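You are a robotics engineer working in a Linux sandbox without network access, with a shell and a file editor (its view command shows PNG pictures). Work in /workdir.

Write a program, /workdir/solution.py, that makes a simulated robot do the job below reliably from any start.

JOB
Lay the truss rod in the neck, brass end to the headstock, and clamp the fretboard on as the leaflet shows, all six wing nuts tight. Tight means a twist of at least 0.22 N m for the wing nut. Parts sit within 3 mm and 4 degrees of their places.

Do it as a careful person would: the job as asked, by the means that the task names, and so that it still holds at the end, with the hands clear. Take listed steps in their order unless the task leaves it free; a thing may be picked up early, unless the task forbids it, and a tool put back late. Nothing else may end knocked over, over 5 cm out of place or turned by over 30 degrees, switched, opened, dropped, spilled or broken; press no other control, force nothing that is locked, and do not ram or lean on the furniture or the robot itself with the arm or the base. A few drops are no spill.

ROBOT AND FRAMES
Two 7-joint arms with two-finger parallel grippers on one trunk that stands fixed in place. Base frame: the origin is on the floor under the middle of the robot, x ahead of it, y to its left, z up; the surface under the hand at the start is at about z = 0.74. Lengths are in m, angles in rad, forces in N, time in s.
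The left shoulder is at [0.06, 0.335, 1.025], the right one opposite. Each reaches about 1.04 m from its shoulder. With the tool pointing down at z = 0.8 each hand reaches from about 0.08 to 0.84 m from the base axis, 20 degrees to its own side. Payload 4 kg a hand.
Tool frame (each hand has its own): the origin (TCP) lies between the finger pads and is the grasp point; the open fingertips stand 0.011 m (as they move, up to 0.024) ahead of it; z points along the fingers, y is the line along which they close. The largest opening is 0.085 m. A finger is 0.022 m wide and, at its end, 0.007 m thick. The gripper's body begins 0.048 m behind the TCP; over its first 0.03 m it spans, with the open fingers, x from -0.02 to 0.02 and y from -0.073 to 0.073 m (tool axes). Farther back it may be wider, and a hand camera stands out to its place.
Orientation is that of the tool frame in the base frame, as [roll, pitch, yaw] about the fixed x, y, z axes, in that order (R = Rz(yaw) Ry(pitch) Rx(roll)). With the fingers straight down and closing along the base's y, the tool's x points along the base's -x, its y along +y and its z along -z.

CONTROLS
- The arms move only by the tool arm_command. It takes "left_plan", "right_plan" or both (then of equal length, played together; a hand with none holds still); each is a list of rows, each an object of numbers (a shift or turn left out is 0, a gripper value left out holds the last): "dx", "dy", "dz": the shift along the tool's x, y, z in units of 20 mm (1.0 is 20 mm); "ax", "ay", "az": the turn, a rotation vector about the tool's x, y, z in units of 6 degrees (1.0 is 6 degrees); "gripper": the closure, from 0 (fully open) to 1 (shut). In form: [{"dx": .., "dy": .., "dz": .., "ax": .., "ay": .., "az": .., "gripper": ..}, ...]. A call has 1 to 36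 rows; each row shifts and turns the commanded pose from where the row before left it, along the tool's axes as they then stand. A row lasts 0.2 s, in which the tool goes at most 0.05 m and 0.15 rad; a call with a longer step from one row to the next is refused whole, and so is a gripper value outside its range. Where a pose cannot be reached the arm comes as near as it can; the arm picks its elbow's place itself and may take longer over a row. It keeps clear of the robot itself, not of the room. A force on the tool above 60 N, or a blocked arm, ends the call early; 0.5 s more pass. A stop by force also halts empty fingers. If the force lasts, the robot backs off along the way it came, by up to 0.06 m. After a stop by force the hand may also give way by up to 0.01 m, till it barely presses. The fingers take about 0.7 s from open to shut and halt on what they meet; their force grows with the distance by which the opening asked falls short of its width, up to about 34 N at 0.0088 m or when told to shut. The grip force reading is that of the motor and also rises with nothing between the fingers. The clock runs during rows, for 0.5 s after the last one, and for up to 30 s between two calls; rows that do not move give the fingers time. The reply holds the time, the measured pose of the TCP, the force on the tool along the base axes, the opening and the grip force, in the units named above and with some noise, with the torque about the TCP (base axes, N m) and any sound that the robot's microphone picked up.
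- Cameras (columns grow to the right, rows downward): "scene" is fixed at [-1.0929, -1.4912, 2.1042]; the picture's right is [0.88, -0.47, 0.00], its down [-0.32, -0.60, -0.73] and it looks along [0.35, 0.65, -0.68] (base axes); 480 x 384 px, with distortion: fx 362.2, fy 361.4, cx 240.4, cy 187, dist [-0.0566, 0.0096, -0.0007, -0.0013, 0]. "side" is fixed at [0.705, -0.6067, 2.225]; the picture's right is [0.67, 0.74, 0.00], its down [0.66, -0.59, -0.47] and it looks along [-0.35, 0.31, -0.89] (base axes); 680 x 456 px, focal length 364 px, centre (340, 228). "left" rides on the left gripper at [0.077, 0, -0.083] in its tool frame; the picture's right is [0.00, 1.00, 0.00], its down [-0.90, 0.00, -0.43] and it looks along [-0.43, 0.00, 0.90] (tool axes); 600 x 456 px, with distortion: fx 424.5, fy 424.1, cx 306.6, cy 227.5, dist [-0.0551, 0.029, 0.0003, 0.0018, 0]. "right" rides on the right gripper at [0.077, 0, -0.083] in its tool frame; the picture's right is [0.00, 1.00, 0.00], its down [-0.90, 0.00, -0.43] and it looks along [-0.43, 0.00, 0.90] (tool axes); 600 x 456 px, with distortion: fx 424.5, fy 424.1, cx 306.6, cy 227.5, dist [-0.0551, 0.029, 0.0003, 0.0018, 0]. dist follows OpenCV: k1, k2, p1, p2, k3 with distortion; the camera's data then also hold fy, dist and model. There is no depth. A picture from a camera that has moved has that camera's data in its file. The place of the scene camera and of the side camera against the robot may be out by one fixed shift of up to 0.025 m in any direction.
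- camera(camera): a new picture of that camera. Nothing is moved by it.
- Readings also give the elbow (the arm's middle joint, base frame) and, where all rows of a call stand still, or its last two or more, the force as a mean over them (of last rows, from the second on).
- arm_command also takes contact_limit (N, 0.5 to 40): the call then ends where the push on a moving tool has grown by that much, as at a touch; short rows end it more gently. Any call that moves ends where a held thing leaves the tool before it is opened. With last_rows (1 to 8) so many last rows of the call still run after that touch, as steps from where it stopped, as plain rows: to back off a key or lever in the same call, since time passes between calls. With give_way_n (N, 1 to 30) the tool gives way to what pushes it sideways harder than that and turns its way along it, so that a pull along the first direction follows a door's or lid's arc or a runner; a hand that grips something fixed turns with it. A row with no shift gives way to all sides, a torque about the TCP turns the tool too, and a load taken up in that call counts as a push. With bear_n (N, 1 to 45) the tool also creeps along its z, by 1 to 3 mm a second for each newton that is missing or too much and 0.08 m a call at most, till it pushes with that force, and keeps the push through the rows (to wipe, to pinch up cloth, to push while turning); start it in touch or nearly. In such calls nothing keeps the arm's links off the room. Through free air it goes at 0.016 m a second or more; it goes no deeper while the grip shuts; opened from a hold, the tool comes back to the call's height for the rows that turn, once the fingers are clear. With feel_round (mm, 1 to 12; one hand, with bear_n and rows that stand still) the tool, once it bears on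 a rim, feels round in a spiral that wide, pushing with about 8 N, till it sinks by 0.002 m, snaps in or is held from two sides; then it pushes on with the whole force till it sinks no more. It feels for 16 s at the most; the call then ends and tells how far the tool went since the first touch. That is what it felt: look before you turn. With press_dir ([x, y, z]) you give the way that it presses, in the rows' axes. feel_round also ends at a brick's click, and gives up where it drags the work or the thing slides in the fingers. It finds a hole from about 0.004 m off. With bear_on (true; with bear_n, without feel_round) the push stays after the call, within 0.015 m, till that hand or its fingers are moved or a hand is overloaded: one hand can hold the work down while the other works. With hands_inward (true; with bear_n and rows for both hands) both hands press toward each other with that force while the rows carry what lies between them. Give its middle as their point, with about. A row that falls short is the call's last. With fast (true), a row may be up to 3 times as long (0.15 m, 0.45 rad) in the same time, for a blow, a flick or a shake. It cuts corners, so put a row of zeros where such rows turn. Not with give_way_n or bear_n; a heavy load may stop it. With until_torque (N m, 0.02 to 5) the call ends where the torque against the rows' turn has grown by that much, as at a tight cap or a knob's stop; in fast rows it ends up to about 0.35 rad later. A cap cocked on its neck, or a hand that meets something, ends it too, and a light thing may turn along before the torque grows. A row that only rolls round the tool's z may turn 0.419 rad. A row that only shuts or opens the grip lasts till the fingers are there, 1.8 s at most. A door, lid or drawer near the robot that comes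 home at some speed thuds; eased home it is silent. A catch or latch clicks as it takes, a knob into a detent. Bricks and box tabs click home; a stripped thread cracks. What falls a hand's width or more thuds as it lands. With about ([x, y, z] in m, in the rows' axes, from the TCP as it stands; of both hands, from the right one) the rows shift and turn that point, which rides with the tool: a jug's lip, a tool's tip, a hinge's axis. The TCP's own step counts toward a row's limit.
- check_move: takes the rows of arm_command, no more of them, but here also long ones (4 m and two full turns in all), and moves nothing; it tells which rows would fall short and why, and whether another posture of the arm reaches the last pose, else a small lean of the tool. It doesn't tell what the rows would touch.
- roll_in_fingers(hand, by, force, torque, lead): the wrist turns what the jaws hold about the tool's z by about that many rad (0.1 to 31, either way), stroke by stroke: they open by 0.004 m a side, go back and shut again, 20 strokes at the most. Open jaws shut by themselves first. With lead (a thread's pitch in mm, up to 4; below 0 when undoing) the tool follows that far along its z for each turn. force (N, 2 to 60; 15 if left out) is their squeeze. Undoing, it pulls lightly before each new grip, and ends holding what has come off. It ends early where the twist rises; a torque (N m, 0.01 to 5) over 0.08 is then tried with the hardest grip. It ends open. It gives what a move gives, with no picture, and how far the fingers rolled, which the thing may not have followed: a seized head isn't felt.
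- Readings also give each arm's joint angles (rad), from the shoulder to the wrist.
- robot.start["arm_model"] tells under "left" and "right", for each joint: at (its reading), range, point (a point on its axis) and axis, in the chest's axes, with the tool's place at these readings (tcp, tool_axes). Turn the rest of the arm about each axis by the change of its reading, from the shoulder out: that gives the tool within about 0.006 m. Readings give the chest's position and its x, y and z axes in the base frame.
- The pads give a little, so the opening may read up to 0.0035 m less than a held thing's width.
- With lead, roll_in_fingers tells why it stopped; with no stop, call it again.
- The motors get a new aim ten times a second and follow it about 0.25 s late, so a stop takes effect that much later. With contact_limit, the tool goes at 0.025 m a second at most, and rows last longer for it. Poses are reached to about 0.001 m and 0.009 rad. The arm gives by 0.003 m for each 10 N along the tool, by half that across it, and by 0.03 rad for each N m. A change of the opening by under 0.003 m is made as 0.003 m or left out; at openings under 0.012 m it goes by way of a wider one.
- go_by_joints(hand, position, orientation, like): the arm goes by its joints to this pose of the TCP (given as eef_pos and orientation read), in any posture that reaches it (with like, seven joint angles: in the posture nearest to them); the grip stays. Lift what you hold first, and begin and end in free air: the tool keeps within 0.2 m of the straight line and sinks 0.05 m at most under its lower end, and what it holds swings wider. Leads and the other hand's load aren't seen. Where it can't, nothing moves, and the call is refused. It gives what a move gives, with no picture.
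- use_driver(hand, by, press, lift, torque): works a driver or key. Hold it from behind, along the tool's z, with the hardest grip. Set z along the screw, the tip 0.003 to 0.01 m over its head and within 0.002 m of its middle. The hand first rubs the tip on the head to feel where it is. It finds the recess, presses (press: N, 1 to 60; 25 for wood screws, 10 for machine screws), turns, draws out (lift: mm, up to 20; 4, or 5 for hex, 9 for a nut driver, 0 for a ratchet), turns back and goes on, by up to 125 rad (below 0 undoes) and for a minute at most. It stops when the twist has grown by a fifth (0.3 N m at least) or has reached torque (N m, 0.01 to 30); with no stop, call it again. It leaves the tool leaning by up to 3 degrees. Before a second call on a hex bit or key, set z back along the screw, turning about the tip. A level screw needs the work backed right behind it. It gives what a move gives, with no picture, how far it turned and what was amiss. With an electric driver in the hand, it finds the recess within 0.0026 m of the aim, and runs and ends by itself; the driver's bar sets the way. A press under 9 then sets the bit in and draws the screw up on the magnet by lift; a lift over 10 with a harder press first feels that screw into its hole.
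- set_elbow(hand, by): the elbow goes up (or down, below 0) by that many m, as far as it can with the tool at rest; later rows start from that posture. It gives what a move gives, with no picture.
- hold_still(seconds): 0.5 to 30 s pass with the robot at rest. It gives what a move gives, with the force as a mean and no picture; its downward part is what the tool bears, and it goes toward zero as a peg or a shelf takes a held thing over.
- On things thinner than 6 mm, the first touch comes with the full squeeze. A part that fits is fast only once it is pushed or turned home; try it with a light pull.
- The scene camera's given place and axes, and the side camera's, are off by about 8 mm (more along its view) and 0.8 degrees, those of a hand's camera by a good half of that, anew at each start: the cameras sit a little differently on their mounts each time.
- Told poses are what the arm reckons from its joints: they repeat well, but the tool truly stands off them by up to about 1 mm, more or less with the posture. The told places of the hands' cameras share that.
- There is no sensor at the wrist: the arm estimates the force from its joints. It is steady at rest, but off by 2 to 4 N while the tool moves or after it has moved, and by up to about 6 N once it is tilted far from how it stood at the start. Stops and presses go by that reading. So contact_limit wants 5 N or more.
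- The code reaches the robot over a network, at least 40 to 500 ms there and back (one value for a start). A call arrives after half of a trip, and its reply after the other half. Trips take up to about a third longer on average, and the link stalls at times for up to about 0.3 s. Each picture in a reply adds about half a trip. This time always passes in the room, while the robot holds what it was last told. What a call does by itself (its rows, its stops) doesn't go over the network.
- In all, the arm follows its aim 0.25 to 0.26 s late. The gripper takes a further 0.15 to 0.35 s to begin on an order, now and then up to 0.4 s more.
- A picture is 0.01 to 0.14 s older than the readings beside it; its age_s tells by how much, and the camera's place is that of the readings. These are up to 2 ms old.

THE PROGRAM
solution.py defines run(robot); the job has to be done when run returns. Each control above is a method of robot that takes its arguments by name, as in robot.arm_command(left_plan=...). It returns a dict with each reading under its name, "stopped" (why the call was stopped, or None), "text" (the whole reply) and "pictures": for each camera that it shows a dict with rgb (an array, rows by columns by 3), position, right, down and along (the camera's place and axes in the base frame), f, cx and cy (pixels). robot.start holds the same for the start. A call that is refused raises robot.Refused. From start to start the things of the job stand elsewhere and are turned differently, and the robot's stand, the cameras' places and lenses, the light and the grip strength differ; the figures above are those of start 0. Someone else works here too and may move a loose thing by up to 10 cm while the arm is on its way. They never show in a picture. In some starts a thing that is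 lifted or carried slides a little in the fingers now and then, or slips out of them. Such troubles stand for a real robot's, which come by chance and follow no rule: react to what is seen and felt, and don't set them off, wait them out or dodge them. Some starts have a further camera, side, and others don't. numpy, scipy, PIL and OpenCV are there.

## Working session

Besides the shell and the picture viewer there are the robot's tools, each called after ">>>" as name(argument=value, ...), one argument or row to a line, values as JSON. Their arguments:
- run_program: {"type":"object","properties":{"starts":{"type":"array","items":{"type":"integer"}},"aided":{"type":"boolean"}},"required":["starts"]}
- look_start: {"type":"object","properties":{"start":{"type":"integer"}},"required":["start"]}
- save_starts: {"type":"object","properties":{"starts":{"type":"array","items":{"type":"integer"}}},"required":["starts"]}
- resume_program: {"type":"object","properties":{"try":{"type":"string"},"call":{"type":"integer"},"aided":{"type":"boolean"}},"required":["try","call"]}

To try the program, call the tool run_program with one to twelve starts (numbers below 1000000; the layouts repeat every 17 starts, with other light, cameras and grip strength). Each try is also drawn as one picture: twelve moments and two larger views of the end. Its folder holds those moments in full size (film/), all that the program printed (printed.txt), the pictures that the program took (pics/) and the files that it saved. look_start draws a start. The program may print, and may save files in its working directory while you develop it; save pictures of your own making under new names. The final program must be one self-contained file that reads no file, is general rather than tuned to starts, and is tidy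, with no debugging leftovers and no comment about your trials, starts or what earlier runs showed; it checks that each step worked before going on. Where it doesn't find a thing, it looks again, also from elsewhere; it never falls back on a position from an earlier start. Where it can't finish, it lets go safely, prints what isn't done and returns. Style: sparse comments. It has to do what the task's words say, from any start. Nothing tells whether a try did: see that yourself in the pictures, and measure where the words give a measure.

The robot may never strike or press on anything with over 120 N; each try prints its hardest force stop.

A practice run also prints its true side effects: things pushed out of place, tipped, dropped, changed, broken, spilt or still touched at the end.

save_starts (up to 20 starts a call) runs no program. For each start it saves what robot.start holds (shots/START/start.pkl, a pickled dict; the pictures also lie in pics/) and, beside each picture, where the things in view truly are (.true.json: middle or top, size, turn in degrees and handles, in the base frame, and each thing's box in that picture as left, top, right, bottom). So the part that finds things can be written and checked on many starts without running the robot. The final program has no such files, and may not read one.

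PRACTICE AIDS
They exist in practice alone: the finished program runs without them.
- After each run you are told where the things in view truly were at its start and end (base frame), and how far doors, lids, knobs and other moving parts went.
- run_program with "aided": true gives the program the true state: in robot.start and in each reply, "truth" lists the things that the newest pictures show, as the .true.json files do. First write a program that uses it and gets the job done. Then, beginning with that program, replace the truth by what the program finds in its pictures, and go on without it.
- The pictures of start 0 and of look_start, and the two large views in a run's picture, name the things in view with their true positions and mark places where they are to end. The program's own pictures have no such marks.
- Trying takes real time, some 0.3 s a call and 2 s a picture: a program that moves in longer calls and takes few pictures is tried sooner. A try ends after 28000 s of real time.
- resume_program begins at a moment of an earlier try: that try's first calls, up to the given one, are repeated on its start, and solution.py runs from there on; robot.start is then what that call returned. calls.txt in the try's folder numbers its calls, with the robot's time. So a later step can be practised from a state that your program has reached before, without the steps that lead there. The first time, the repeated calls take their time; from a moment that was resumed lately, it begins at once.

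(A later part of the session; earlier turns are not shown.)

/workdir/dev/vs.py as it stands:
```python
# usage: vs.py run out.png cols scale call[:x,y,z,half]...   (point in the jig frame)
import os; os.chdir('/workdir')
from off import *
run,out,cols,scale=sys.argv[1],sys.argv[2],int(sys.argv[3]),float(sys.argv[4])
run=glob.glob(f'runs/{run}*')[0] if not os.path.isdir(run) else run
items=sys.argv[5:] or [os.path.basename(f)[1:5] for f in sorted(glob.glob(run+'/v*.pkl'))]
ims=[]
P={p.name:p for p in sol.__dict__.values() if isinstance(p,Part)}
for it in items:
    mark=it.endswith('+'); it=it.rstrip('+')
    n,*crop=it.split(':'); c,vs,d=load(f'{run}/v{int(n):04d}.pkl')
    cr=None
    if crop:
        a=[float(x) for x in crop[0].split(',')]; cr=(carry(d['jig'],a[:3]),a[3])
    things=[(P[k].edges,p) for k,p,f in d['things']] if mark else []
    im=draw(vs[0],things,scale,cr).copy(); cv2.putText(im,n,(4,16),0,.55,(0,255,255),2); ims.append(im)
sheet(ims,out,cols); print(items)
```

>>> run_program(
  starts=[18,19,20,21,24,25,26,27,28,29],
)

```text
start 18: the program ran to its end; ended at 2433 s after 1117 calls; force stops 0; side effects: none; picture: runs/042_start18/film.png
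truly, at the start (base frame, m): blue truss rod middle [0.75, 0.329, 0.745], turned -89.0 degrees; slotted rosewood fretboard middle [0.679, 0.37, 0.76], turned -89.0 degrees; long maple caul middle [0.682, -0.139, 0.752], turned -91.0 degrees; brass locating pin middle [0.58, -0.224, 0.766], turned -86.0 degrees; brass locating pin middle [0.584, -0.28, 0.766], turned -86.0 degrees; red clamp bar middle [0.757, 0.01, 0.746], turned 0.0 degrees; red clamp bar middle [0.773, -0.173, 0.746], turned 179.0 degrees; red clamp bar middle [0.781, -0.378, 0.746], turned 164.0 degrees; wing nut middle [0.587, -0.412, 0.748], turned -131.0 degrees; wing nut middle [0.387, -0.269, 0.748], turned 166.0 degrees; wing nut middle [0.38, -0.386, 0.748], turned -76.0 degrees; wing nut middle [0.516, -0.24, 0.757], turned 133.0 degrees; wing nut middle [0.747, -0.063, 0.75], turned 80.0 degrees; wing nut middle [0.919, -0.142, 0.748], turned -78.0 degrees; wing nut board middle [0.534, -0.256, 0.75], turned -86.0 degrees; neck clamping jig middle [0.557, 0.19, 0.79], turned -90.0 degrees
truly, at the end (base frame, m): blue truss rod middle [0.556, 0.114, 0.783], turned -90.0 degrees; slotted rosewood fretboard middle [0.557, 0.105, 0.791], turned -90.0 degrees; long maple caul middle [0.557, 0.106, 0.806], turned -90.0 degrees; red clamp bar middle [0.557, -0.046, 0.824], turned -90.0 degrees; red clamp bar middle [0.556, 0.106, 0.824], turned 90.0 degrees; red clamp bar middle [0.556, 0.255, 0.824], turned 90.0 degrees; wing nut middle [0.51, 0.255, 0.841], turned -149.0 degrees; short tone bar middle [0.432, -0.608, 0.747], turned 2.0 degrees; long tone bar middle [0.442, -0.652, 0.747], turned -1.0 degrees; short brace middle [0.567, -0.564, 0.745], turned 0.0 degrees; red-marked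 cross brace middle [0.497, -0.698, 0.747], turned 0.0 degrees; black speed knob middle [0.429, 0.811, 0.747], turned -90.0 degrees; knurled thumb bolt middle [0.617, 0.775, 0.762], turned -90.0 degrees; black speed knob middle [0.367, 0.823, 0.747], turned -90.0 degrees; knurled switch nut middle [0.542, 0.83, 0.76], turned -90.0 degrees; knurled thumb bolt middle [0.617, 0.815, 0.762], turned -90.0 degrees
Setback: the wing nut can't be taken where it lies. [401]
Setback: the wing nut can't be taken where it lies. [502]
Setback: the wing nut can't be taken where it lies. [683]
Setback: the wing nut can't be taken where it lies. [719]
Setback: the jaws closed to 11 mm on the wing nut. [752]
Setback: the wing nut can't be taken where it lies. [786]
Setback: the wing nut can't be taken where it lies. [897]
Setback: the wing nut can't be taken where it lies. [933]
Setback: the wing nut can't be taken where it lies. [957]
Setback: the wing nut can't be taken where it lies. [993]
Setback: the wing nut can't be taken where it lies. [1017]
Setback: the wing nut can't be taken where it lies. [1053]
Setback: the wing nut can't be taken where it lies. [1077]
Setback: the wing nut can't be taken where it lies. [1113]
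END t=2433 calls 1117 NOT DONE 12 [1117]

start 19: the program ran to its end; ended at 2325 s after 1161 calls; force stops 0; side effects: none; picture: runs/042_start19/film.png
truly, at the start (base frame, m): blue truss rod middle [0.767, 0.288, 0.745], turned -88.0 degrees; slotted rosewood fretboard middle [0.69, 0.287, 0.76], turned -95.0 degrees; long maple caul middle [0.674, -0.21, 0.752], turned -92.0 degrees; brass locating pin middle [0.6, -0.292, 0.766], turned -90.0 degrees; brass locating pin middle [0.6, -0.348, 0.766], turned -90.0 degrees; red clamp bar middle [0.748, -0.031, 0.746], turned 7.0 degrees; red clamp bar middle [0.9, -0.296, 0.746], turned -169.0 degrees; red clamp bar middle [0.817, -0.347, 0.746], turned -26.0 degrees; wing nut middle [0.502, -0.462, 0.748], turned 50.0 degrees; wing nut middle [0.416, -0.381, 0.748], turned 71.0 degrees; wing nut middle [0.753, -0.461, 0.748], turned 152.0 degrees; wing nut middle [0.743, -0.194, 0.748], turned 116.0 degrees; wing nut middle [0.666, -0.502, 0.748], turned -155.0 degrees; neck clamping jig middle [0.557, 0.14, 0.79], turned -90.0 degrees; wing nut board middle [0.552, -0.32, 0.75], turned -90.0 degrees; short brace middle [0.567, -0.614, 0.745], turned 0.0 degrees
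truly, at the end (base frame, m): blue truss rod middle [0.557, 0.064, 0.783], turned -90.0 degrees; slotted rosewood fretboard middle [0.557, 0.055, 0.791], turned -90.0 degrees; long maple caul middle [0.557, 0.055, 0.806], turned -90.0 degrees; brass locating pin middle [0.569, 0.25, 0.792], turned -45.0 degrees; red clamp bar middle [0.558, -0.095, 0.824], turned 90.0 degrees; red clamp bar middle [0.558, 0.205, 0.824], turned -91.0 degrees; red clamp bar middle [0.557, 0.055, 0.824], turned -91.0 degrees; wing nut middle [0.604, 0.055, 0.84], turned 16.0 degrees; wing nut middle [0.51, 0.055, 0.84], turned 73.0 degrees; wing nut middle [0.604, 0.205, 0.84], turned 28.0 degrees; wing nut middle [0.604, -0.095, 0.84], turned 68.0 degrees; wing nut middle [0.51, 0.205, 0.84], turned 89.0 degrees; short tone bar middle [0.432, -0.658, 0.747], turned 2.0 degrees; long tone bar middle [0.442, -0.702, 0.747], turned -1.0 degrees; short brace middle [0.567, -0.614, 0.745], turned 0.0 degrees; short brace middle [0.587, -0.658, 0.745], turned 3.0 degrees
Setback: a wing nut has slid in the fingers. [556]
Setback: the wing nut is not where it was. [646]
Setback: the wing nut slipped out of the fingers. [697]
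Setback: the wing nut can't be taken where it lies. [735]
Setback: the wing nut can't be taken where it lies. [821]
Setback: the wing nut is not where it was. [857]
Setback: the wing nut can't be taken where it lies. [881]
END t=2325 calls 1161 done [1161]

start 20: the program ran to its end; ended at 1986 s after 1098 calls; force stops 0; side effects: none; picture: runs/042_start20/film.png
truly, at the start (base frame, m): blue truss rod middle [0.753, 0.327, 0.745], turned -90.0 degrees; slotted rosewood fretboard middle [0.679, 0.334, 0.76], turned -88.0 degrees; long maple caul middle [0.667, -0.153, 0.752], turned -91.0 degrees; brass locating pin middle [0.563, -0.274, 0.766], turned -82.0 degrees; brass locating pin middle [0.571, -0.329, 0.766], turned -82.0 degrees; red clamp bar middle [0.756, 0.029, 0.746], turned 0.0 degrees; red clamp bar middle [0.727, -0.183, 0.746], turned -4.0 degrees; red clamp bar middle [0.818, -0.298, 0.746], turned 138.0 degrees; wing nut middle [0.389, -0.119, 0.748], turned -82.0 degrees; wing nut middle [0.501, -0.237, 0.757], turned -87.0 degrees; wing nut middle [0.38, -0.385, 0.748], turned 40.0 degrees; wing nut middle [0.837, -0.185, 0.748], turned -112.0 degrees; wing nut middle [0.514, -0.364, 0.757], turned 114.0 degrees; wing nut middle [0.787, -0.19, 0.748], turned 105.0 degrees; wing nut board middle [0.52, -0.308, 0.75], turned -82.0 degrees; short brace middle [0.567, -0.564, 0.745], turned 0.0 degrees
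truly, at the end (base frame, m): blue truss rod middle [0.557, 0.114, 0.783], turned -90.0 degrees; slotted rosewood fretboard middle [0.557, 0.105, 0.791], turned -90.0 degrees; long maple caul middle [0.557, 0.105, 0.806], turned -90.0 degrees; brass locating pin middle [0.569, 0.3, 0.792], turned -69.0 degrees; red clamp bar middle [0.558, -0.045, 0.824], turned 90.0 degrees; red clamp bar middle [0.557, 0.105, 0.824], turned -91.0 degrees; red clamp bar middle [0.558, 0.255, 0.824], turned 90.0 degrees; wing nut middle [0.604, 0.105, 0.841], turned -137.0 degrees; wing nut middle [0.51, 0.105, 0.841], turned 39.0 degrees; wing nut middle [0.825, -0.185, 0.747], turned -115.0 degrees; wing nut middle [0.518, -0.389, 0.757], turned 114.0 degrees; wing nut middle [0.604, -0.045, 0.841], turned -87.0 degrees; short tone bar middle [0.432, -0.608, 0.747], turned 2.0 degrees; long tone bar middle [0.442, -0.652, 0.747], turned -1.0 degrees; short brace middle [0.567, -0.564, 0.745], turned 0.0 degrees; red-marked cross brace middle [0.497, -0.698, 0.747], turned 0.0 degrees
Setback: the clamp bar is not where it was. [225]
Setback: the clamp bar slipped out of the fingers. [293]
Setback: the clamp bar slipped out of the fingers. [322]
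Setback: the jaws closed to 16 mm on the wing nut. [487]
Setback: the jaws closed to 10 mm on the wing nut. [609]
Setback: the wing nut can't be taken where it lies. [645]
Setback: the wing nut slipped out of the fingers. [677]
Setback: the jaws closed to 10 mm on the wing nut. [890]
Setback: the wing nut can't be taken where it lies. [914]
Setback: the wing nut can't be taken where it lies. [950]
Setback: the wing nut can't be taken where it lies. [974]
Setback: the wing nut is not where it was. [1010]
Setback: the wing nut can't be taken where it lies. [1034]
Setback: the wing nut can't be taken where it lies. [1070]
Setback: the wing nut can't be taken where it lies. [1094]
END t=1986 calls 1098 NOT DONE 14 [1098]

start 21: the program ran to its end; ended at 1949 s after 947 calls; force stops 0; side effects: none; picture: runs/042_start21/film.png
truly, at the start (base frame, m): blue truss rod middle [0.746, 0.335, 0.745], turned -92.0 degrees; slotted rosewood fretboard middle [0.679, 0.375, 0.76], turned -91.0 degrees; long maple caul middle [0.674, -0.137, 0.752], turned -89.0 degrees; brass locating pin middle [0.6, -0.242, 0.766], turned -90.0 degrees; brass locating pin middle [0.6, -0.298, 0.766], turned -90.0 degrees; red clamp bar middle [0.757, 0.033, 0.746], turned -178.0 degrees; red clamp bar middle [0.892, -0.2, 0.746], turned -130.0 degrees; red clamp bar middle [0.889, -0.343, 0.746], turned -117.0 degrees; wing nut middle [0.598, -0.445, 0.748], turned -92.0 degrees; wing nut middle [0.532, -0.235, 0.757], turned 3.0 degrees; wing nut middle [0.398, -0.244, 0.748], turned -75.0 degrees; wing nut middle [0.464, -0.416, 0.748], turned 0.0 degrees; wing nut middle [0.738, -0.12, 0.748], turned 106.0 degrees; wing nut middle [0.759, -0.193, 0.748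], turned 56.0 degrees; neck clamping jig middle [0.557, 0.19, 0.79], turned -90.0 degrees; wing nut board middle [0.552, -0.27, 0.75], turned -90.0 degrees
truly, at the end (base frame, m): blue truss rod middle [0.557, 0.114, 0.783], turned -90.0 degrees; slotted rosewood fretboard middle [0.557, 0.106, 0.791], turned -90.0 degrees; long maple caul middle [0.557, 0.107, 0.806], turned -90.0 degrees; brass locating pin middle [0.569, 0.301, 0.792], turned 8.0 degrees; red clamp bar middle [0.558, -0.045, 0.824], turned -90.0 degrees; red clamp bar middle [0.557, 0.105, 0.824], turned -89.0 degrees; red clamp bar middle [0.558, 0.255, 0.824], turned -91.0 degrees; wing nut middle [0.604, 0.255, 0.84], turned 40.0 degrees; wing nut middle [0.51, 0.255, 0.84], turned -84.0 degrees; wing nut middle [0.604, 0.105, 0.84], turned 16.0 degrees; short tone bar middle [0.432, -0.608, 0.747], turned 2.0 degrees; long tone bar middle [0.442, -0.652, 0.747], turned -1.0 degrees; red-marked cross brace middle [0.497, -0.698, 0.747], turned 0.0 degrees; black speed knob middle [0.429, 0.811, 0.747], turned -90.0 degrees; knurled thumb bolt middle [0.617, 0.775, 0.762], turned -90.0 degrees; black speed knob middle [0.367, 0.823, 0.747], turned -90.0 degrees
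Setback: the wing nut has moved. [496]
END t=1949 calls 947 done [947]

start 24: the program ran to its end; ended at 2516 s after 1069 calls; force stops 0; side effects: none; picture: runs/042_start24/film.png
truly, at the start (base frame, m): blue truss rod middle [0.74, 0.205, 0.745], turned -91.0 degrees; slotted rosewood fretboard middle [0.681, 0.29, 0.76], turned -90.0 degrees; long maple caul middle [0.686, -0.235, 0.752], turned -88.0 degrees; brass locating pin middle [0.6, -0.342, 0.766], turned -90.0 degrees; brass locating pin middle [0.6, -0.398, 0.766], turned -90.0 degrees; red clamp bar middle [0.754, -0.118, 0.746], turned -3.0 degrees; red clamp bar middle [0.839, -0.243, 0.746], turned -89.0 degrees; red clamp bar middle [0.503, -0.522, 0.746], turned -88.0 degrees; wing nut middle [0.309, -0.333, 0.748], turned 27.0 degrees; wing nut middle [0.399, -0.083, 0.748], turned 151.0 degrees; wing nut middle [0.674, -0.524, 0.748], turned -59.0 degrees; wing nut middle [0.783, -0.369, 0.748], turned 70.0 degrees; wing nut middle [0.791, -0.303, 0.748], turned 160.0 degrees; wing nut middle [0.91, -0.29, 0.748], turned -156.0 degrees; wing nut board middle [0.552, -0.37, 0.75], turned -90.0 degrees; neck clamping jig middle [0.557, 0.09, 0.79], turned -90.0 degrees
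truly, at the end (base frame, m): blue truss rod middle [0.557, 0.014, 0.783], turned -90.0 degrees; slotted rosewood fretboard middle [0.557, 0.005, 0.791], turned -90.0 degrees; long maple caul middle [0.557, 0.006, 0.806], turned -90.0 degrees; brass locating pin middle [0.569, 0.2, 0.792], turned -45.0 degrees; red clamp bar middle [0.557, -0.144, 0.824], turned -90.0 degrees; red clamp bar middle [0.557, 0.005, 0.824], turned -90.0 degrees; red clamp bar middle [0.557, 0.155, 0.824], turned -89.0 degrees; wing nut middle [0.51, 0.005, 0.84], turned -105.0 degrees; wing nut middle [0.51, -0.145, 0.84], turned -57.0 degrees; wing nut middle [0.51, 0.155, 0.84], turned -97.0 degrees; wing nut middle [0.604, 0.005, 0.84], turned 37.0 degrees; wing nut middle [0.604, -0.145, 0.84], turned -117.0 degrees; wing nut middle [0.604, 0.155, 0.84], turned -157.0 degrees; short tone bar middle [0.432, -0.708, 0.747], turned 2.0 degrees; short brace middle [0.567, -0.664, 0.745], turned 0.0 degrees; long tone bar middle [0.442, -0.752, 0.747], turned -1.0 degrees
Setback: the jaws closed to 10 mm on the wing nut. [614]
Setback: the wing nut is not where it was. [652]
Setback: the jaws closed to 10 mm on the wing nut. [747]
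Setback: the wing nut is not where it was. [783]
END t=2516 calls 1069 done [1069]

start 25: the program ran to its end; ended at 2118 s after 991 calls; force stops 0; side effects: none; picture: runs/042_start25/film.png
truly, at the start (base frame, m): blue truss rod middle [0.749, 0.447, 0.745], turned -92.0 degrees; slotted rosewood fretboard middle [0.678, 0.454, 0.76], turned -89.0 degrees; long maple caul middle [0.676, -0.084, 0.752], turned -87.0 degrees; brass locating pin middle [0.591, -0.127, 0.766], turned -88.0 degrees; brass locating pin middle [0.594, -0.183, 0.766], turned -88.0 degrees; red clamp bar middle [0.752, 0.148, 0.746], turned 8.0 degrees; red clamp bar middle [0.878, -0.162, 0.746], turned 103.0 degrees; red clamp bar middle [0.9, -0.239, 0.746], turned 103.0 degrees; wing nut middle [0.809, -0.071, 0.748], turned 148.0 degrees; wing nut middle [0.47, -0.25, 0.748], turned 13.0 degrees; wing nut middle [0.6, -0.3, 0.748], turned -133.0 degrees; wing nut middle [0.75, -0.222, 0.748], turned 65.0 degrees; wing nut board middle [0.545, -0.157, 0.75], turned -88.0 degrees; neck clamping jig middle [0.557, 0.29, 0.79], turned -90.0 degrees; fretboard rest middle [0.678, 0.454, 0.748], turned -89.0 degrees
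truly, at the end (base frame, m): blue truss rod middle [0.556, 0.214, 0.783], turned -90.0 degrees; slotted rosewood fretboard middle [0.557, 0.205, 0.791], turned -90.0 degrees; long maple caul middle [0.556, 0.206, 0.806], turned -90.0 degrees; red clamp bar middle [0.557, 0.055, 0.824], turned 89.0 degrees; red clamp bar middle [0.556, 0.205, 0.824], turned 91.0 degrees; red clamp bar middle [0.557, 0.355, 0.824], turned -90.0 degrees; wing nut middle [0.51, 0.355, 0.841], turned 48.0 degrees; long tone bar middle [0.442, -0.552, 0.747], turned -1.0 degrees; short tone bar middle [0.432, -0.508, 0.747], turned 2.0 degrees; red-marked cross brace middle [0.497, -0.598, 0.747], turned 0.0 degrees; short brace middle [0.587, -0.508, 0.745], turned 3.0 degrees; short brace middle [0.567, -0.464, 0.745], turned 0.0 degrees; short brace middle [0.607, -0.552, 0.745], turned -2.0 degrees; fretboard rest middle [0.678, 0.454, 0.748], turned -89.0 degrees; neck clamping jig middle [0.557, 0.29, 0.79], turned -90.0 degrees; black speed knob middle [0.429, 0.911, 0.747], turned -90.0 degrees
Setback: the clamp bar has moved. [303]
Setback: the jaws closed to 13 mm on the wing nut. [439]
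Setback: the wing nut can't be taken where it lies. [771]
Setback: the wing nut can't be taken where it lies. [807]
Setback: the wing nut can't be taken where it lies. [831]
Setback: the wing nut can't be taken where it lies. [867]
Setback: the wing nut can't be taken where it lies. [891]
Setback: the wing nut can't be taken where it lies. [927]
Setback: the wing nut can't be taken where it lies. [951]
Setback: the wing nut can't be taken where it lies. [987]
END t=2118 calls 991 NOT DONE 12 [991]

start 26: the program ran to its end; ended at 1716 s after 959 calls; force stops 0; side effects: none; picture: runs/042_start26/film.png
truly, at the start (base frame, m): blue truss rod middle [0.752, 0.134, 0.745], turned -88.0 degrees; slotted rosewood fretboard middle [0.683, 0.141, 0.76], turned -92.0 degrees; long maple caul middle [0.685, -0.334, 0.752], turned -90.0 degrees; brass locating pin middle [0.6, -0.442, 0.766], turned -90.0 degrees; brass locating pin middle [0.6, -0.498, 0.766], turned -90.0 degrees; red clamp bar middle [0.751, -0.197, 0.746], turned 1.0 degrees; red clamp bar middle [0.769, -0.392, 0.746], turned 9.0 degrees; red clamp bar middle [0.918, -0.472, 0.746], turned 164.0 degrees; wing nut middle [0.722, -0.615, 0.748], turned 27.0 degrees; wing nut middle [0.487, -0.375, 0.75], turned -177.0 degrees; wing nut middle [0.571, -0.481, 0.757], turned -62.0 degrees; wing nut middle [0.557, -0.596, 0.748], turned 17.0 degrees; wing nut middle [0.851, -0.572, 0.748], turned 87.0 degrees; wing nut middle [0.445, -0.602, 0.748], turned 69.0 degrees; wing nut board middle [0.552, -0.47, 0.75], turned -90.0 degrees; neck clamping jig middle [0.557, -0.01, 0.79], turned -90.0 degrees
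truly, at the end (base frame, m): blue truss rod middle [0.557, -0.086, 0.783], turned -90.0 degrees; slotted rosewood fretboard middle [0.557, -0.096, 0.791], turned -90.0 degrees; long maple caul middle [0.557, -0.096, 0.806], turned -90.0 degrees; red clamp bar middle [0.558, -0.246, 0.824], turned -90.0 degrees; red clamp bar middle [0.558, -0.095, 0.824], turned 90.0 degrees; red clamp bar middle [0.558, 0.055, 0.824], turned 90.0 degrees; wing nut middle [0.487, -0.367, 0.747], turned -171.0 degrees; wing nut middle [0.57, -0.482, 0.757], turned -62.0 degrees; black speed knob middle [0.429, 0.611, 0.747], turned -90.0 degrees; amber switch tip middle [0.542, 0.585, 0.758], turned -90.0 degrees; black speed knob middle [0.367, 0.623, 0.747], turned -90.0 degrees; knurled switch nut middle [0.542, 0.63, 0.76], turned -90.0 degrees; black speed knob middle [0.429, 0.673, 0.747], turned -90.0 degrees; black speed knob middle [0.367, 0.685, 0.747], turned -90.0 degrees; cream switch disc middle [0.542, 0.683, 0.758], turned -90.0 degrees; hardware board middle [0.562, 0.635, 0.75], turned -90.0 degrees
Setback: the wing nut is not where it was. [292]
Setback: the wing nut can't be taken where it lies. [328]
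Setback: the wing nut slipped out of the fingers. [360]
Setback: the wing nut slipped out of the fingers. [636]
Setback: the jaws closed to 0 mm on the wing nut. [732]
Setback: the wing nut can't be taken where it lies. [768]
Setback: the wing nut can't be taken where it lies. [792]
Setback: the wing nut is not where it was. [828]
Setback: the wing nut can't be taken where it lies. [852]
Setback: the jaws closed to 0 mm on the wing nut. [895]
Setback: the wing nut can't be taken where it lies. [919]
Setback: the wing nut can't be taken where it lies. [955]
END t=1716 calls 959 NOT DONE 14 [959]

start 27: the program ran to its end; ended at 1842 s after 910 calls; force stops 0; side effects: none; picture: runs/042_start27/film.png
truly, at the start (base frame, m): blue truss rod middle [0.761, 0.236, 0.745], turned -89.0 degrees; slotted rosewood fretboard middle [0.69, 0.275, 0.76], turned -86.0 degrees; long maple caul middle [0.668, -0.257, 0.752], turned -91.0 degrees; brass locating pin middle [0.582, -0.336, 0.766], turned -87.0 degrees; brass locating pin middle [0.584, -0.392, 0.766], turned -87.0 degrees; red clamp bar middle [0.754, -0.082, 0.746], turned -3.0 degrees; red clamp bar middle [0.919, -0.335, 0.746], turned -35.0 degrees; red clamp bar middle [0.548, -0.504, 0.746], turned 78.0 degrees; wing nut middle [0.409, -0.048, 0.748], turned -178.0 degrees; wing nut middle [0.797, -0.289, 0.748], turned -64.0 degrees; wing nut middle [0.738, -0.237, 0.748], turned 134.0 degrees; wing nut middle [0.734, -0.329, 0.748], turned -72.0 degrees; neck clamping jig middle [0.557, 0.09, 0.79], turned -90.0 degrees; wing nut board middle [0.535, -0.367, 0.75], turned -87.0 degrees; fretboard rest middle [0.69, 0.275, 0.748], turned -86.0 degrees
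truly, at the end (base frame, m): blue truss rod middle [0.557, 0.014, 0.783], turned -90.0 degrees; slotted rosewood fretboard middle [0.557, 0.005, 0.791], turned -90.0 degrees; long maple caul middle [0.557, 0.006, 0.806], turned -90.0 degrees; brass locating pin middle [0.569, 0.201, 0.792], turned -37.0 degrees; red clamp bar middle [0.558, -0.145, 0.824], turned -90.0 degrees; red clamp bar middle [0.557, 0.005, 0.824], turned -90.0 degrees; red clamp bar middle [0.558, 0.155, 0.824], turned 90.0 degrees; wing nut middle [0.51, -0.145, 0.84], turned 115.0 degrees; wing nut middle [0.51, 0.155, 0.84], turned -107.0 degrees; wing nut middle [0.604, 0.155, 0.84], turned -155.0 degrees; short tone bar middle [0.432, -0.708, 0.747], turned 2.0 degrees; black speed knob middle [0.429, 0.711, 0.747], turned -90.0 degrees; black speed knob middle [0.367, 0.723, 0.747], turned -90.0 degrees; knurled switch nut middle [0.542, 0.73, 0.76], turned -90.0 degrees; long tone bar middle [0.442, -0.752, 0.747], turned -1.0 degrees; knurled thumb bolt middle [0.617, 0.675, 0.762], turned -90.0 degrees
END t=1842 calls 910 done [910]

start 28: the program ran to its end; ended at 2085 s after 1002 calls; force stops 0; side effects: none; picture: runs/042_start28/film.png
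truly, at the start (base frame, m): blue truss rod middle [0.758, 0.321, 0.745], turned -92.0 degrees; slotted rosewood fretboard middle [0.691, 0.347, 0.76], turned -87.0 degrees; long maple caul middle [0.68, -0.139, 0.752], turned -90.0 degrees; brass locating pin middle [0.579, -0.247, 0.766], turned -85.0 degrees; brass locating pin middle [0.584, -0.303, 0.766], turned -85.0 degrees; red clamp bar middle [0.751, 0.024, 0.746], turned -8.0 degrees; red clamp bar middle [0.747, -0.162, 0.746], turned -9.0 degrees; red clamp bar middle [0.745, -0.344, 0.746], turned -1.0 degrees; wing nut middle [0.906, -0.16, 0.748], turned -153.0 degrees; wing nut middle [0.486, -0.253, 0.757], turned -19.0 degrees; wing nut middle [0.377, -0.428, 0.748], turned 42.0 degrees; wing nut middle [0.656, -0.434, 0.748], turned 124.0 degrees; wing nut middle [0.908, -0.348, 0.748], turned -79.0 degrees; wing nut middle [0.592, -0.202, 0.757], turned 160.0 degrees; wing nut board middle [0.534, -0.28, 0.75], turned -85.0 degrees; neck clamping jig middle [0.557, 0.19, 0.79], turned -90.0 degrees
truly, at the end (base frame, m): blue truss rod middle [0.557, 0.114, 0.783], turned -90.0 degrees; slotted rosewood fretboard middle [0.557, 0.105, 0.791], turned -90.0 degrees; long maple caul middle [0.557, 0.104, 0.806], turned -90.0 degrees; red clamp bar middle [0.559, -0.045, 0.824], turned -90.0 degrees; red clamp bar middle [0.558, 0.104, 0.824], turned -90.0 degrees; red clamp bar middle [0.558, 0.255, 0.824], turned 90.0 degrees; wing nut middle [0.885, -0.149, 0.748], turned -140.0 degrees; wing nut middle [0.604, -0.045, 0.841], turned -85.0 degrees; wing nut middle [0.51, 0.105, 0.841], turned 39.0 degrees; wing nut middle [0.604, 0.105, 0.841], turned -136.0 degrees; wing nut middle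 [0.51, 0.255, 0.841], turned -125.0 degrees; wing nut middle [0.51, -0.045, 0.841], turned -81.0 degrees; short tone bar middle [0.432, -0.608, 0.747], turned 2.0 degrees; long tone bar middle [0.442, -0.652, 0.747], turned -1.0 degrees; short brace middle [0.567, -0.564, 0.745], turned 0.0 degrees; red-marked cross brace middle [0.497, -0.698, 0.747], turned 0.0 degrees
Setback: the jaws closed to 0 mm on the clamp bar. [290]
Setback: the jaws closed to 10 mm on the wing nut. [510]
Setback: the jaws closed to 10 mm on the wing nut. [759]
Setback: the jaws closed to 10 mm on the wing nut. [804]
Setback: the jaws closed to 10 mm on the wing nut. [835]
Setback: the wing nut can't be taken where it lies. [871]
Setback: the jaws closed to 10 mm on the wing nut. [902]
Setback: the wing nut can't be taken where it lies. [938]
Setback: the wing nut can't be taken where it lies. [962]
Setback: the wing nut can't be taken where it lies. [998]
END t=2085 calls 1002 NOT DONE 12 [1002]

start 29: the program ran to its end; ended at 2136 s after 1025 calls; force stops 0; side effects: none; picture: runs/042_start29/film.png
truly, at the start (base frame, m): blue truss rod middle [0.765, 0.197, 0.745], turned -90.0 degrees; slotted rosewood fretboard middle [0.702, 0.203, 0.76], turned -87.0 degrees; long maple caul middle [0.68, -0.351, 0.752], turned -89.0 degrees; brass locating pin middle [0.594, -0.373, 0.766], turned -88.0 degrees; brass locating pin middle [0.596, -0.429, 0.766], turned -88.0 degrees; red clamp bar middle [0.741, -0.134, 0.746], turned 179.0 degrees; red clamp bar middle [0.896, -0.381, 0.746], turned -50.0 degrees; red clamp bar middle [0.749, -0.464, 0.746], turned 4.0 degrees; wing nut middle [0.294, -0.401, 0.748], turned -145.0 degrees; wing nut middle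 [0.422, -0.346, 0.748], turned 79.0 degrees; wing nut middle [0.902, -0.468, 0.748], turned 89.0 degrees; wing nut middle [0.554, -0.567, 0.748], turned -87.0 degrees; wing nut middle [0.344, -0.082, 0.748], turned -97.0 degrees; wing nut middle [0.757, -0.354, 0.748], turned 0.0 degrees; neck clamping jig middle [0.557, 0.04, 0.79], turned -90.0 degrees; wing nut board middle [0.547, -0.402, 0.75], turned -88.0 degrees
truly, at the end (base frame, m): blue truss rod middle [0.557, -0.036, 0.783], turned -90.0 degrees; slotted rosewood fretboard middle [0.557, -0.045, 0.791], turned -90.0 degrees; long maple caul middle [0.557, -0.044, 0.806], turned 90.0 degrees; brass locating pin middle [0.569, 0.15, 0.792], turned -33.0 degrees; red clamp bar middle [0.556, -0.194, 0.824], turned 90.0 degrees; red clamp bar middle [0.557, 0.105, 0.824], turned -90.0 degrees; red clamp bar middle [0.558, -0.045, 0.824], turned 90.0 degrees; wing nut middle [0.51, -0.045, 0.84], turned 129.0 degrees; wing nut middle [0.51, -0.195, 0.84], turned -65.0 degrees; wing nut middle [0.604, -0.045, 0.84], turned -99.0 degrees; wing nut middle [0.51, 0.105, 0.84], turned -121.0 degrees; wing nut middle [0.604, 0.105, 0.84], turned 17.0 degrees; black speed knob middle [0.429, 0.661, 0.747], turned -90.0 degrees; black speed knob middle [0.367, 0.673, 0.747], turned -90.0 degrees; black speed knob middle [0.429, 0.723, 0.747], turned -90.0 degrees; black speed knob middle [0.367, 0.735, 0.747], turned -90.0 degrees
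>  SOUND ['heard: thud'] [66]
Setback: the truss rod slipped out of the fingers. [66]
Setback: the truss rod is not where it was. [96]
Setback: the wing nut slipped out of the fingers. [408]
END t=2136 calls 1025 done [1025]
```

```bash
cd /workdir; for s in 18 20 25 26 28; do echo "=== $s"; grep -E "take wing|Setback|locate|stock|got width" runs/042_start$s/log.txt | sed -n '/take wing/,$p' | grep -B2 -E "Setback" | grep -v '^--' | cut -c1-175 | head -24; done
```

```text
=== 18
     got width 16.8
   [401] locate wing nut True share 0.79 at [754. -60. 748.] moved 9.7
Setback: the wing nut can't be taken where it lies.
  [457] take wing nut [396.52  -0.68 740.08] yaw -178.6 tilt 0.0 right: width 17 open 29 lean 0 twist -0.8 stretch 477 cost 0.7 -> goal lean 0 twist 0.0
     got width 16.8
Setback: the wing nut can't be taken where it lies.
     got width 16.8
   [683] locate wing nut True share 0.49 at [754. -61. 753.] moved 5.0
Setback: the wing nut can't be taken where it lies.
   [713] stock boar(538,-256,746) nut(756,-63,751) nut(920,-142,751)
Setback: the wing nut can't be taken where it lies.
   [743] locate wing nut True share 0.56 at [754. -61. 754.] moved 4.9
  [743] take wing nut [747.24 -58.55 758.67] yaw 66.9 tilt 120.6 left: width 39 open 51 lean 21 twist -0.2 stretch 703 cost 3.7 -> goal lean 51 twist 1.5
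Setback: the jaws closed to 11 mm on the wing nut.
   [780] stock boar(538,-256,746) nut(751,-50,751) nut(921,-142,751)
Setback: the wing nut can't be taken where it lies.
  [852] take wing nut [396.1   -0.23 740.12] yaw -176.6 tilt 0.0 left: width 17 open 29 lean 0 twist -0.8 stretch 477 cost 0.5 -> goal lean 0 twist -0.2
     got width 16.8
Setback: the wing nut can't be taken where it lies.
   [927] stock boar(538,-256,746) nut(921,-142,751)
Setback: the wing nut can't be taken where it lies.
   [951] stock boar(538,-256,746) nut(921,-143,751)
Setback: the wing nut can't be taken where it lies.
   [987] stock boar(538,-256,746) nut(921,-142,751)
=== 20
   [478] locate wing nut True share 0.61 at [ 502. -237.  757.] moved 7.2
  [478] take wing nut [ 511.01 -236.65  757.16] yaw -87.1 tilt 90.0 left: width 38 open 50 lean 54 twist -1.3 stretch 615 cost 2.7 -> goal lean 36 twist 0.8
Setback: the jaws closed to 16 mm on the wing nut.
     got width 16.8
  [602] take wing nut [ 846.19 -189.01  748.27] yaw -111.6 tilt 90.0 right: width 18 open 30 lean 30 twist 1.2 stretch 717 cost 2.6 -> goal lean 30 twist 2.5
Setback: the jaws closed to 10 mm on the wing nut.
   [639] stock boar(525,-330,745) nut(835,-184,751) nut(517,-387,751) nut(501,-245,751) nut(380,-385,751)
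Setback: the wing nut can't be taken where it lies.
  [669] take wing nut [ 373.26 -377.09  748.25] yaw 40.2 tilt 90.0 right: width 39 open 51 lean 36 twist -0.4 stretch 488 cost 2.3 -> goal lean 54 twist 1.9
     got width 38.6
Setback: the wing nut slipped out of the fingers.
   [883] locate wing nut True share 0.63 at [ 835. -185.  748.] moved 2.8
  [883] take wing nut [ 843.56 -187.52  748.12] yaw -110.7 tilt 90.0 right: width 18 open 30 lean 13 twist -2.1 stretch 722 cost 3.2 -> goal lean 28 twist 2.1
Setback: the jaws closed to 10 mm on the wing nut.
   [908] stock boar(525,-330,746) nut(517,-391,751) nut(824,-186,751)
Setback: the wing nut can't be taken where it lies.
   [944] stock boar(525,-330,745) nut(825,-184,751) nut(517,-388,751)
Setback: the wing nut can't be taken where it lies.
   [968] stock boar(525,-330,746) nut(516,-391,751) nut(824,-186,751)
Setback: the wing nut can't be taken where it lies.
   [1004] stock boar(525,-330,745) nut(825,-184,751) nut(518,-387,751) nut(563,-315,751)
   [1010] locate wing nut False share 0.00 at [ 563. -315.  751.] moved 0.0
Setback: the wing nut is not where it was.
   [1028] stock boar(526,-330,746) nut(517,-391,751) nut(825,-186,751)
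=== 25
     got width 16.8
  [430] take wing nut [802.02 -80.88 748.49] yaw 147.6 tilt 90.0 left: width 18 open 30 lean 30 twist 0.1 stretch 689 cost 1.8 -> goal lean 30 twist -1.1
Setback: the jaws closed to 13 mm on the wing nut.
  [724] take wing nut [395.94  -1.33 740.11] yaw -0.9 tilt 0.0 left: width 17 open 29 lean 0 twist -0.8 stretch 478 cost 0.5 -> goal lean 0 twist 0.0
     got width 16.8
Setback: the wing nut can't be taken where it lies.
   [801] stock boar(548,-156,746) nut(803,-61,751)
Setback: the wing nut can't be taken where it lies.
   [825] stock boar(548,-156,746) nut(808,-66,751)
Setback: the wing nut can't be taken where it lies.
   [861] stock boar(548,-156,746) nut(803,-61,751)
Setback: the wing nut can't be taken where it lies.
   [885] stock boar(548,-157,746) nut(807,-66,751)
Setback: the wing nut can't be taken where it lies.
   [921] stock boar(548,-156,746) nut(802,-61,751)
   [927] locate wing nut True share 0.82 at [808. -65. 748.] moved 8.4
Setback: the wing nut can't be taken where it lies.
   [945] stock boar(548,-157,746) nut(806,-65,751)
Setback: the wing nut can't be taken where it lies.
   [981] stock boar(548,-156,746) nut(809,-63,751)
Setback: the wing nut can't be taken where it lies.
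=== 26
  [352] take wing nut [ 554.75 -585.91  748.37] yaw 17.0 tilt 90.0 right: width 39 open 51 lean 30 twist -0.6 stretch 689 cost 2.5 -> goal lean 60 twist 1.2
     got width 32.8
Setback: the wing nut slipped out of the fingers.
  [627] take wing nut [ 841.33 -571.05  748.61] yaw 86.7 tilt 90.0 right: width 39 open 51 lean 30 twist 0.3 stretch 675 cost 2.2 -> goal lean 30 twist -2.6
     got width 38.8
Setback: the wing nut slipped out of the fingers.
   [725] locate wing nut True share 0.69 at [ 489. -380.  759.] moved 8.6
  [725] take wing nut [ 488.39 -375.87  751.94] yaw -4.6 tilt 31.7 right: width 39 open 51 lean 20 twist -1.3 stretch 451 cost 1.2 -> goal lean 12 twist -0.3
Setback: the jaws closed to 0 mm on the wing nut.
   [762] stock boar(556,-471,746) nut(573,-481,751) nut(489,-380,751)
Setback: the wing nut can't be taken where it lies.
   [786] stock boar(557,-471,746) nut(572,-485,751)
Setback: the wing nut can't be taken where it lies.
   [822] stock boar(557,-471,746) nut(573,-481,751) nut(489,-379,751)
   [828] locate wing nut False share 0.00 at [ 489. -379.  751.] moved 0.0
Setback: the wing nut is not where it was.
   [846] stock boar(557,-472,746) nut(572,-485,751)
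Setback: the wing nut can't be taken where it lies.
   [888] locate wing nut True share 0.66 at [ 490. -380.  756.] moved 5.1
  [888] take wing nut [ 489.24 -374.97  749.02] yaw 6.0 tilt 37.1 right: width 39 open 51 lean 30 twist -1.0 stretch 494 cost 1.3 -> goal lean 7 twist -0.3
Setback: the jaws closed to 0 mm on the wing nut.
   [913] stock boar(557,-472,746) nut(501,-365,751) nut(481,-370,751) nut(572,-485,751)
   [919] locate wing nut True share 0.82 at [ 488. -369.  748.] moved 14.2
Setback: the wing nut can't be taken where it lies.
=== 28
     got width 16.8
  [503] take wing nut [ 909.97 -169.71  748.81] yaw -152.6 tilt 90.0 right: width 18 open 35 lean 54 twist 0.7 stretch 646 cost 3.5 -> goal lean 55 twist 1.9
Setback: the jaws closed to 10 mm on the wing nut.
   [752] locate wing nut True share 0.62 at [ 900. -162.  749.] moved 2.6
  [752] take wing nut [ 906.13 -168.1   748.7 ] yaw -140.6 tilt 90.0 right: width 18 open 30 lean 54 twist 0.7 stretch 640 cost 2.4 -> goal lean 33 twist 2.0
Setback: the jaws closed to 10 mm on the wing nut.
   [797] locate wing nut True share 0.64 at [ 898. -159.  750.] moved 2.6
  [797] take wing nut [ 903.35 -165.97  749.62] yaw -141.0 tilt 90.0 right: width 18 open 30 lean 54 twist 0.7 stretch 637 cost 3.4 -> goal lean 28 twist 2.4
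Setback: the jaws closed to 10 mm on the wing nut.
   [828] locate wing nut True share 0.59 at [ 893. -157.  749.] moved 5.0
  [828] take wing nut [ 899.12 -163.39  749.37] yaw -139.7 tilt 90.0 right: width 18 open 30 lean 54 twist 0.7 stretch 636 cost 3.0 -> goal lean 30 twist 2.0
Setback: the jaws closed to 10 mm on the wing nut.
   [865] stock boar(538,-279,746) nut(889,-154,751)
Setback: the wing nut can't be taken where it lies.
   [895] locate wing nut True share 0.46 at [ 889. -155.  751.] moved 5.8
  [895] take wing nut [ 894.66 -161.9   751.45] yaw -141.2 tilt 90.0 right: width 18 open 30 lean 54 twist 0.6 stretch 645 cost 3.7 -> goal lean 25 twist 2.4
Setback: the jaws closed to 10 mm on the wing nut.
   [932] stock boar(538,-279,746) nut(884,-152,751)
   [938] locate wing nut True share 0.58 at [ 886. -151.  749.] moved 2.6
Setback: the wing nut can't be taken where it lies.
   [956] stock boar(538,-279,746) nut(879,-157,751)
   [962] locate wing nut True share 0.66 at [ 886. -151.  748.] moved 9.6
Setback: the wing nut can't be taken where it lies.
   [992] stock boar(538,-279,746) nut(884,-151,751)
```

```bash
cd /workdir && sed -n '/^## step 8/,/^## step 12/p' runs/042_start20/log.txt | cut -c1-190 | sed -n '1,40p'; ls runs/042_start20/v0[45]* | cut -c19-22 | tr '\n' ' '; grep stock runs/042_start20/log.txt | cut -c1-60
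```

```text
## step 8 start_nut call 403 t=627
  [411] take wing nut [ 399.64 -117.9   748.35] yaw -82.1 tilt 90.0 left: width 39 open 51 lean 36 twist 1.7 stretch 500 cost 2.5 -> goal lean 54 twist 1.2
     got width 38.6
   [427] unwound left [ 0.47  0.85  0.12  2.14  1.3  -0.98 -0.21] -> [-0.1   0.15 -0.09  1.89 -0.01  0.26  0.02] at [ 633.  335. 1090.]
  [435] take wing nut [396.16 -74.6  740.06] yaw 0.7 tilt 0.0 right: width 17 open 29 lean 0 twist 2.5 stretch 428 cost 0.9 -> goal lean 0 twist -0.0
     got width 16.8
   [444] in hand, 1 views: share 0.91 slid 0.8 [-0.7 -0.  -0.4  0.  -0.1  0. ]
## step 9 run_down call 449 t=724
## step 10 start_nut call 472 t=814
   [478] locate wing nut True share 0.61 at [ 502. -237.  757.] moved 7.2
  [478] take wing nut [ 511.01 -236.65  757.16] yaw -87.1 tilt 90.0 left: width 38 open 50 lean 54 twist -1.3 stretch 615 cost 2.7 -> goal lean 36 twist 0.8
Setback: the jaws closed to 16 mm on the wing nut.
   [503] stock boar(525,-330,746) nut(501,-244,751) nut(517,-391,751) nut(786,-191,751) nut(838,-186,751) nut(381,-385,751)
  [515] take wing nut [ 776.34 -193.31  748.29] yaw 105.8 tilt 90.0 right: width 39 open 51 lean 20 twist 0.1 stretch 636 cost 1.7 -> goal lean 20 twist -2.6
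     got width 38.6
  [535] take wing nut [394.18  85.77 748.15] yaw 0.1 tilt 90.0 right: width 38 open 50 lean 54 twist 1.2 stretch 373 cost 2.6 -> goal lean 36 twist 0.7
     got width 38.2
  [557] take wing nut [396.13   0.86 739.82] yaw 28.7 tilt 0.0 right: width 17 open 29 lean 0 twist -0.3 stretch 478 cost 0.6 -> goal lean 0 twist 0.0
     got width 16.8
   [568] in hand, 1 views: share 0.79 slid 1.2 [ 0.5 -0.2  0.2 -0.   2.8  0. ]
## step 11 run_down call 573 t=1005
## step 12 start_nut call 596 t=1097
0402 0408 0411 0416 0432 0435 0438 0444 0475 0478 0483 0492 0495 0500 0503 0506 0509 0512 0515 0518 0532 0535 0540 0554 0557 0562 0568 0599    [54] stock boar(524,-308,746) rod(754,327,744) fret(680,3
   [253] stock boar(523,-308,745) bar(818,-298,745) bar(727,
   [311] stock boar(524,-308,746) bar(819,-298,746) bar(724,
   [352] stock boar(524,-308,745) bar(811,-291,746) bar(723,
   [503] stock boar(525,-330,746) nut(501,-244,751) nut(517,
   [639] stock boar(525,-330,745) nut(835,-184,751) nut(517,
   [663] stock boar(525,-330,746) nut(501,-244,751) nut(516,
   [707] stock boar(525,-330,745) nut(835,-183,751) nut(517,
   [908] stock boar(525,-330,746) nut(517,-391,751) nut(824,
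   [944] stock boar(525,-330,745) nut(825,-184,751) nut(517,
   [968] stock boar(525,-330,746) nut(516,-391,751) nut(824,
   [1004] stock boar(525,-330,745) nut(825,-184,751) nut(518
   [1028] stock boar(526,-330,746) nut(517,-391,751) nut(825
   [1064] stock boar(525,-330,745) nut(825,-184,751) nut(517
   [1088] stock boar(525,-330,746) nut(517,-391,751) nut(824
```

```bash
cd /workdir && python3 dev/vs.py 042_start20 a.png 3 0.8 475+ 478+ 483+ 500+ 503+ 1094
```

```text
['475+', '478+', '483+', '500+', '503+', '1094']
```

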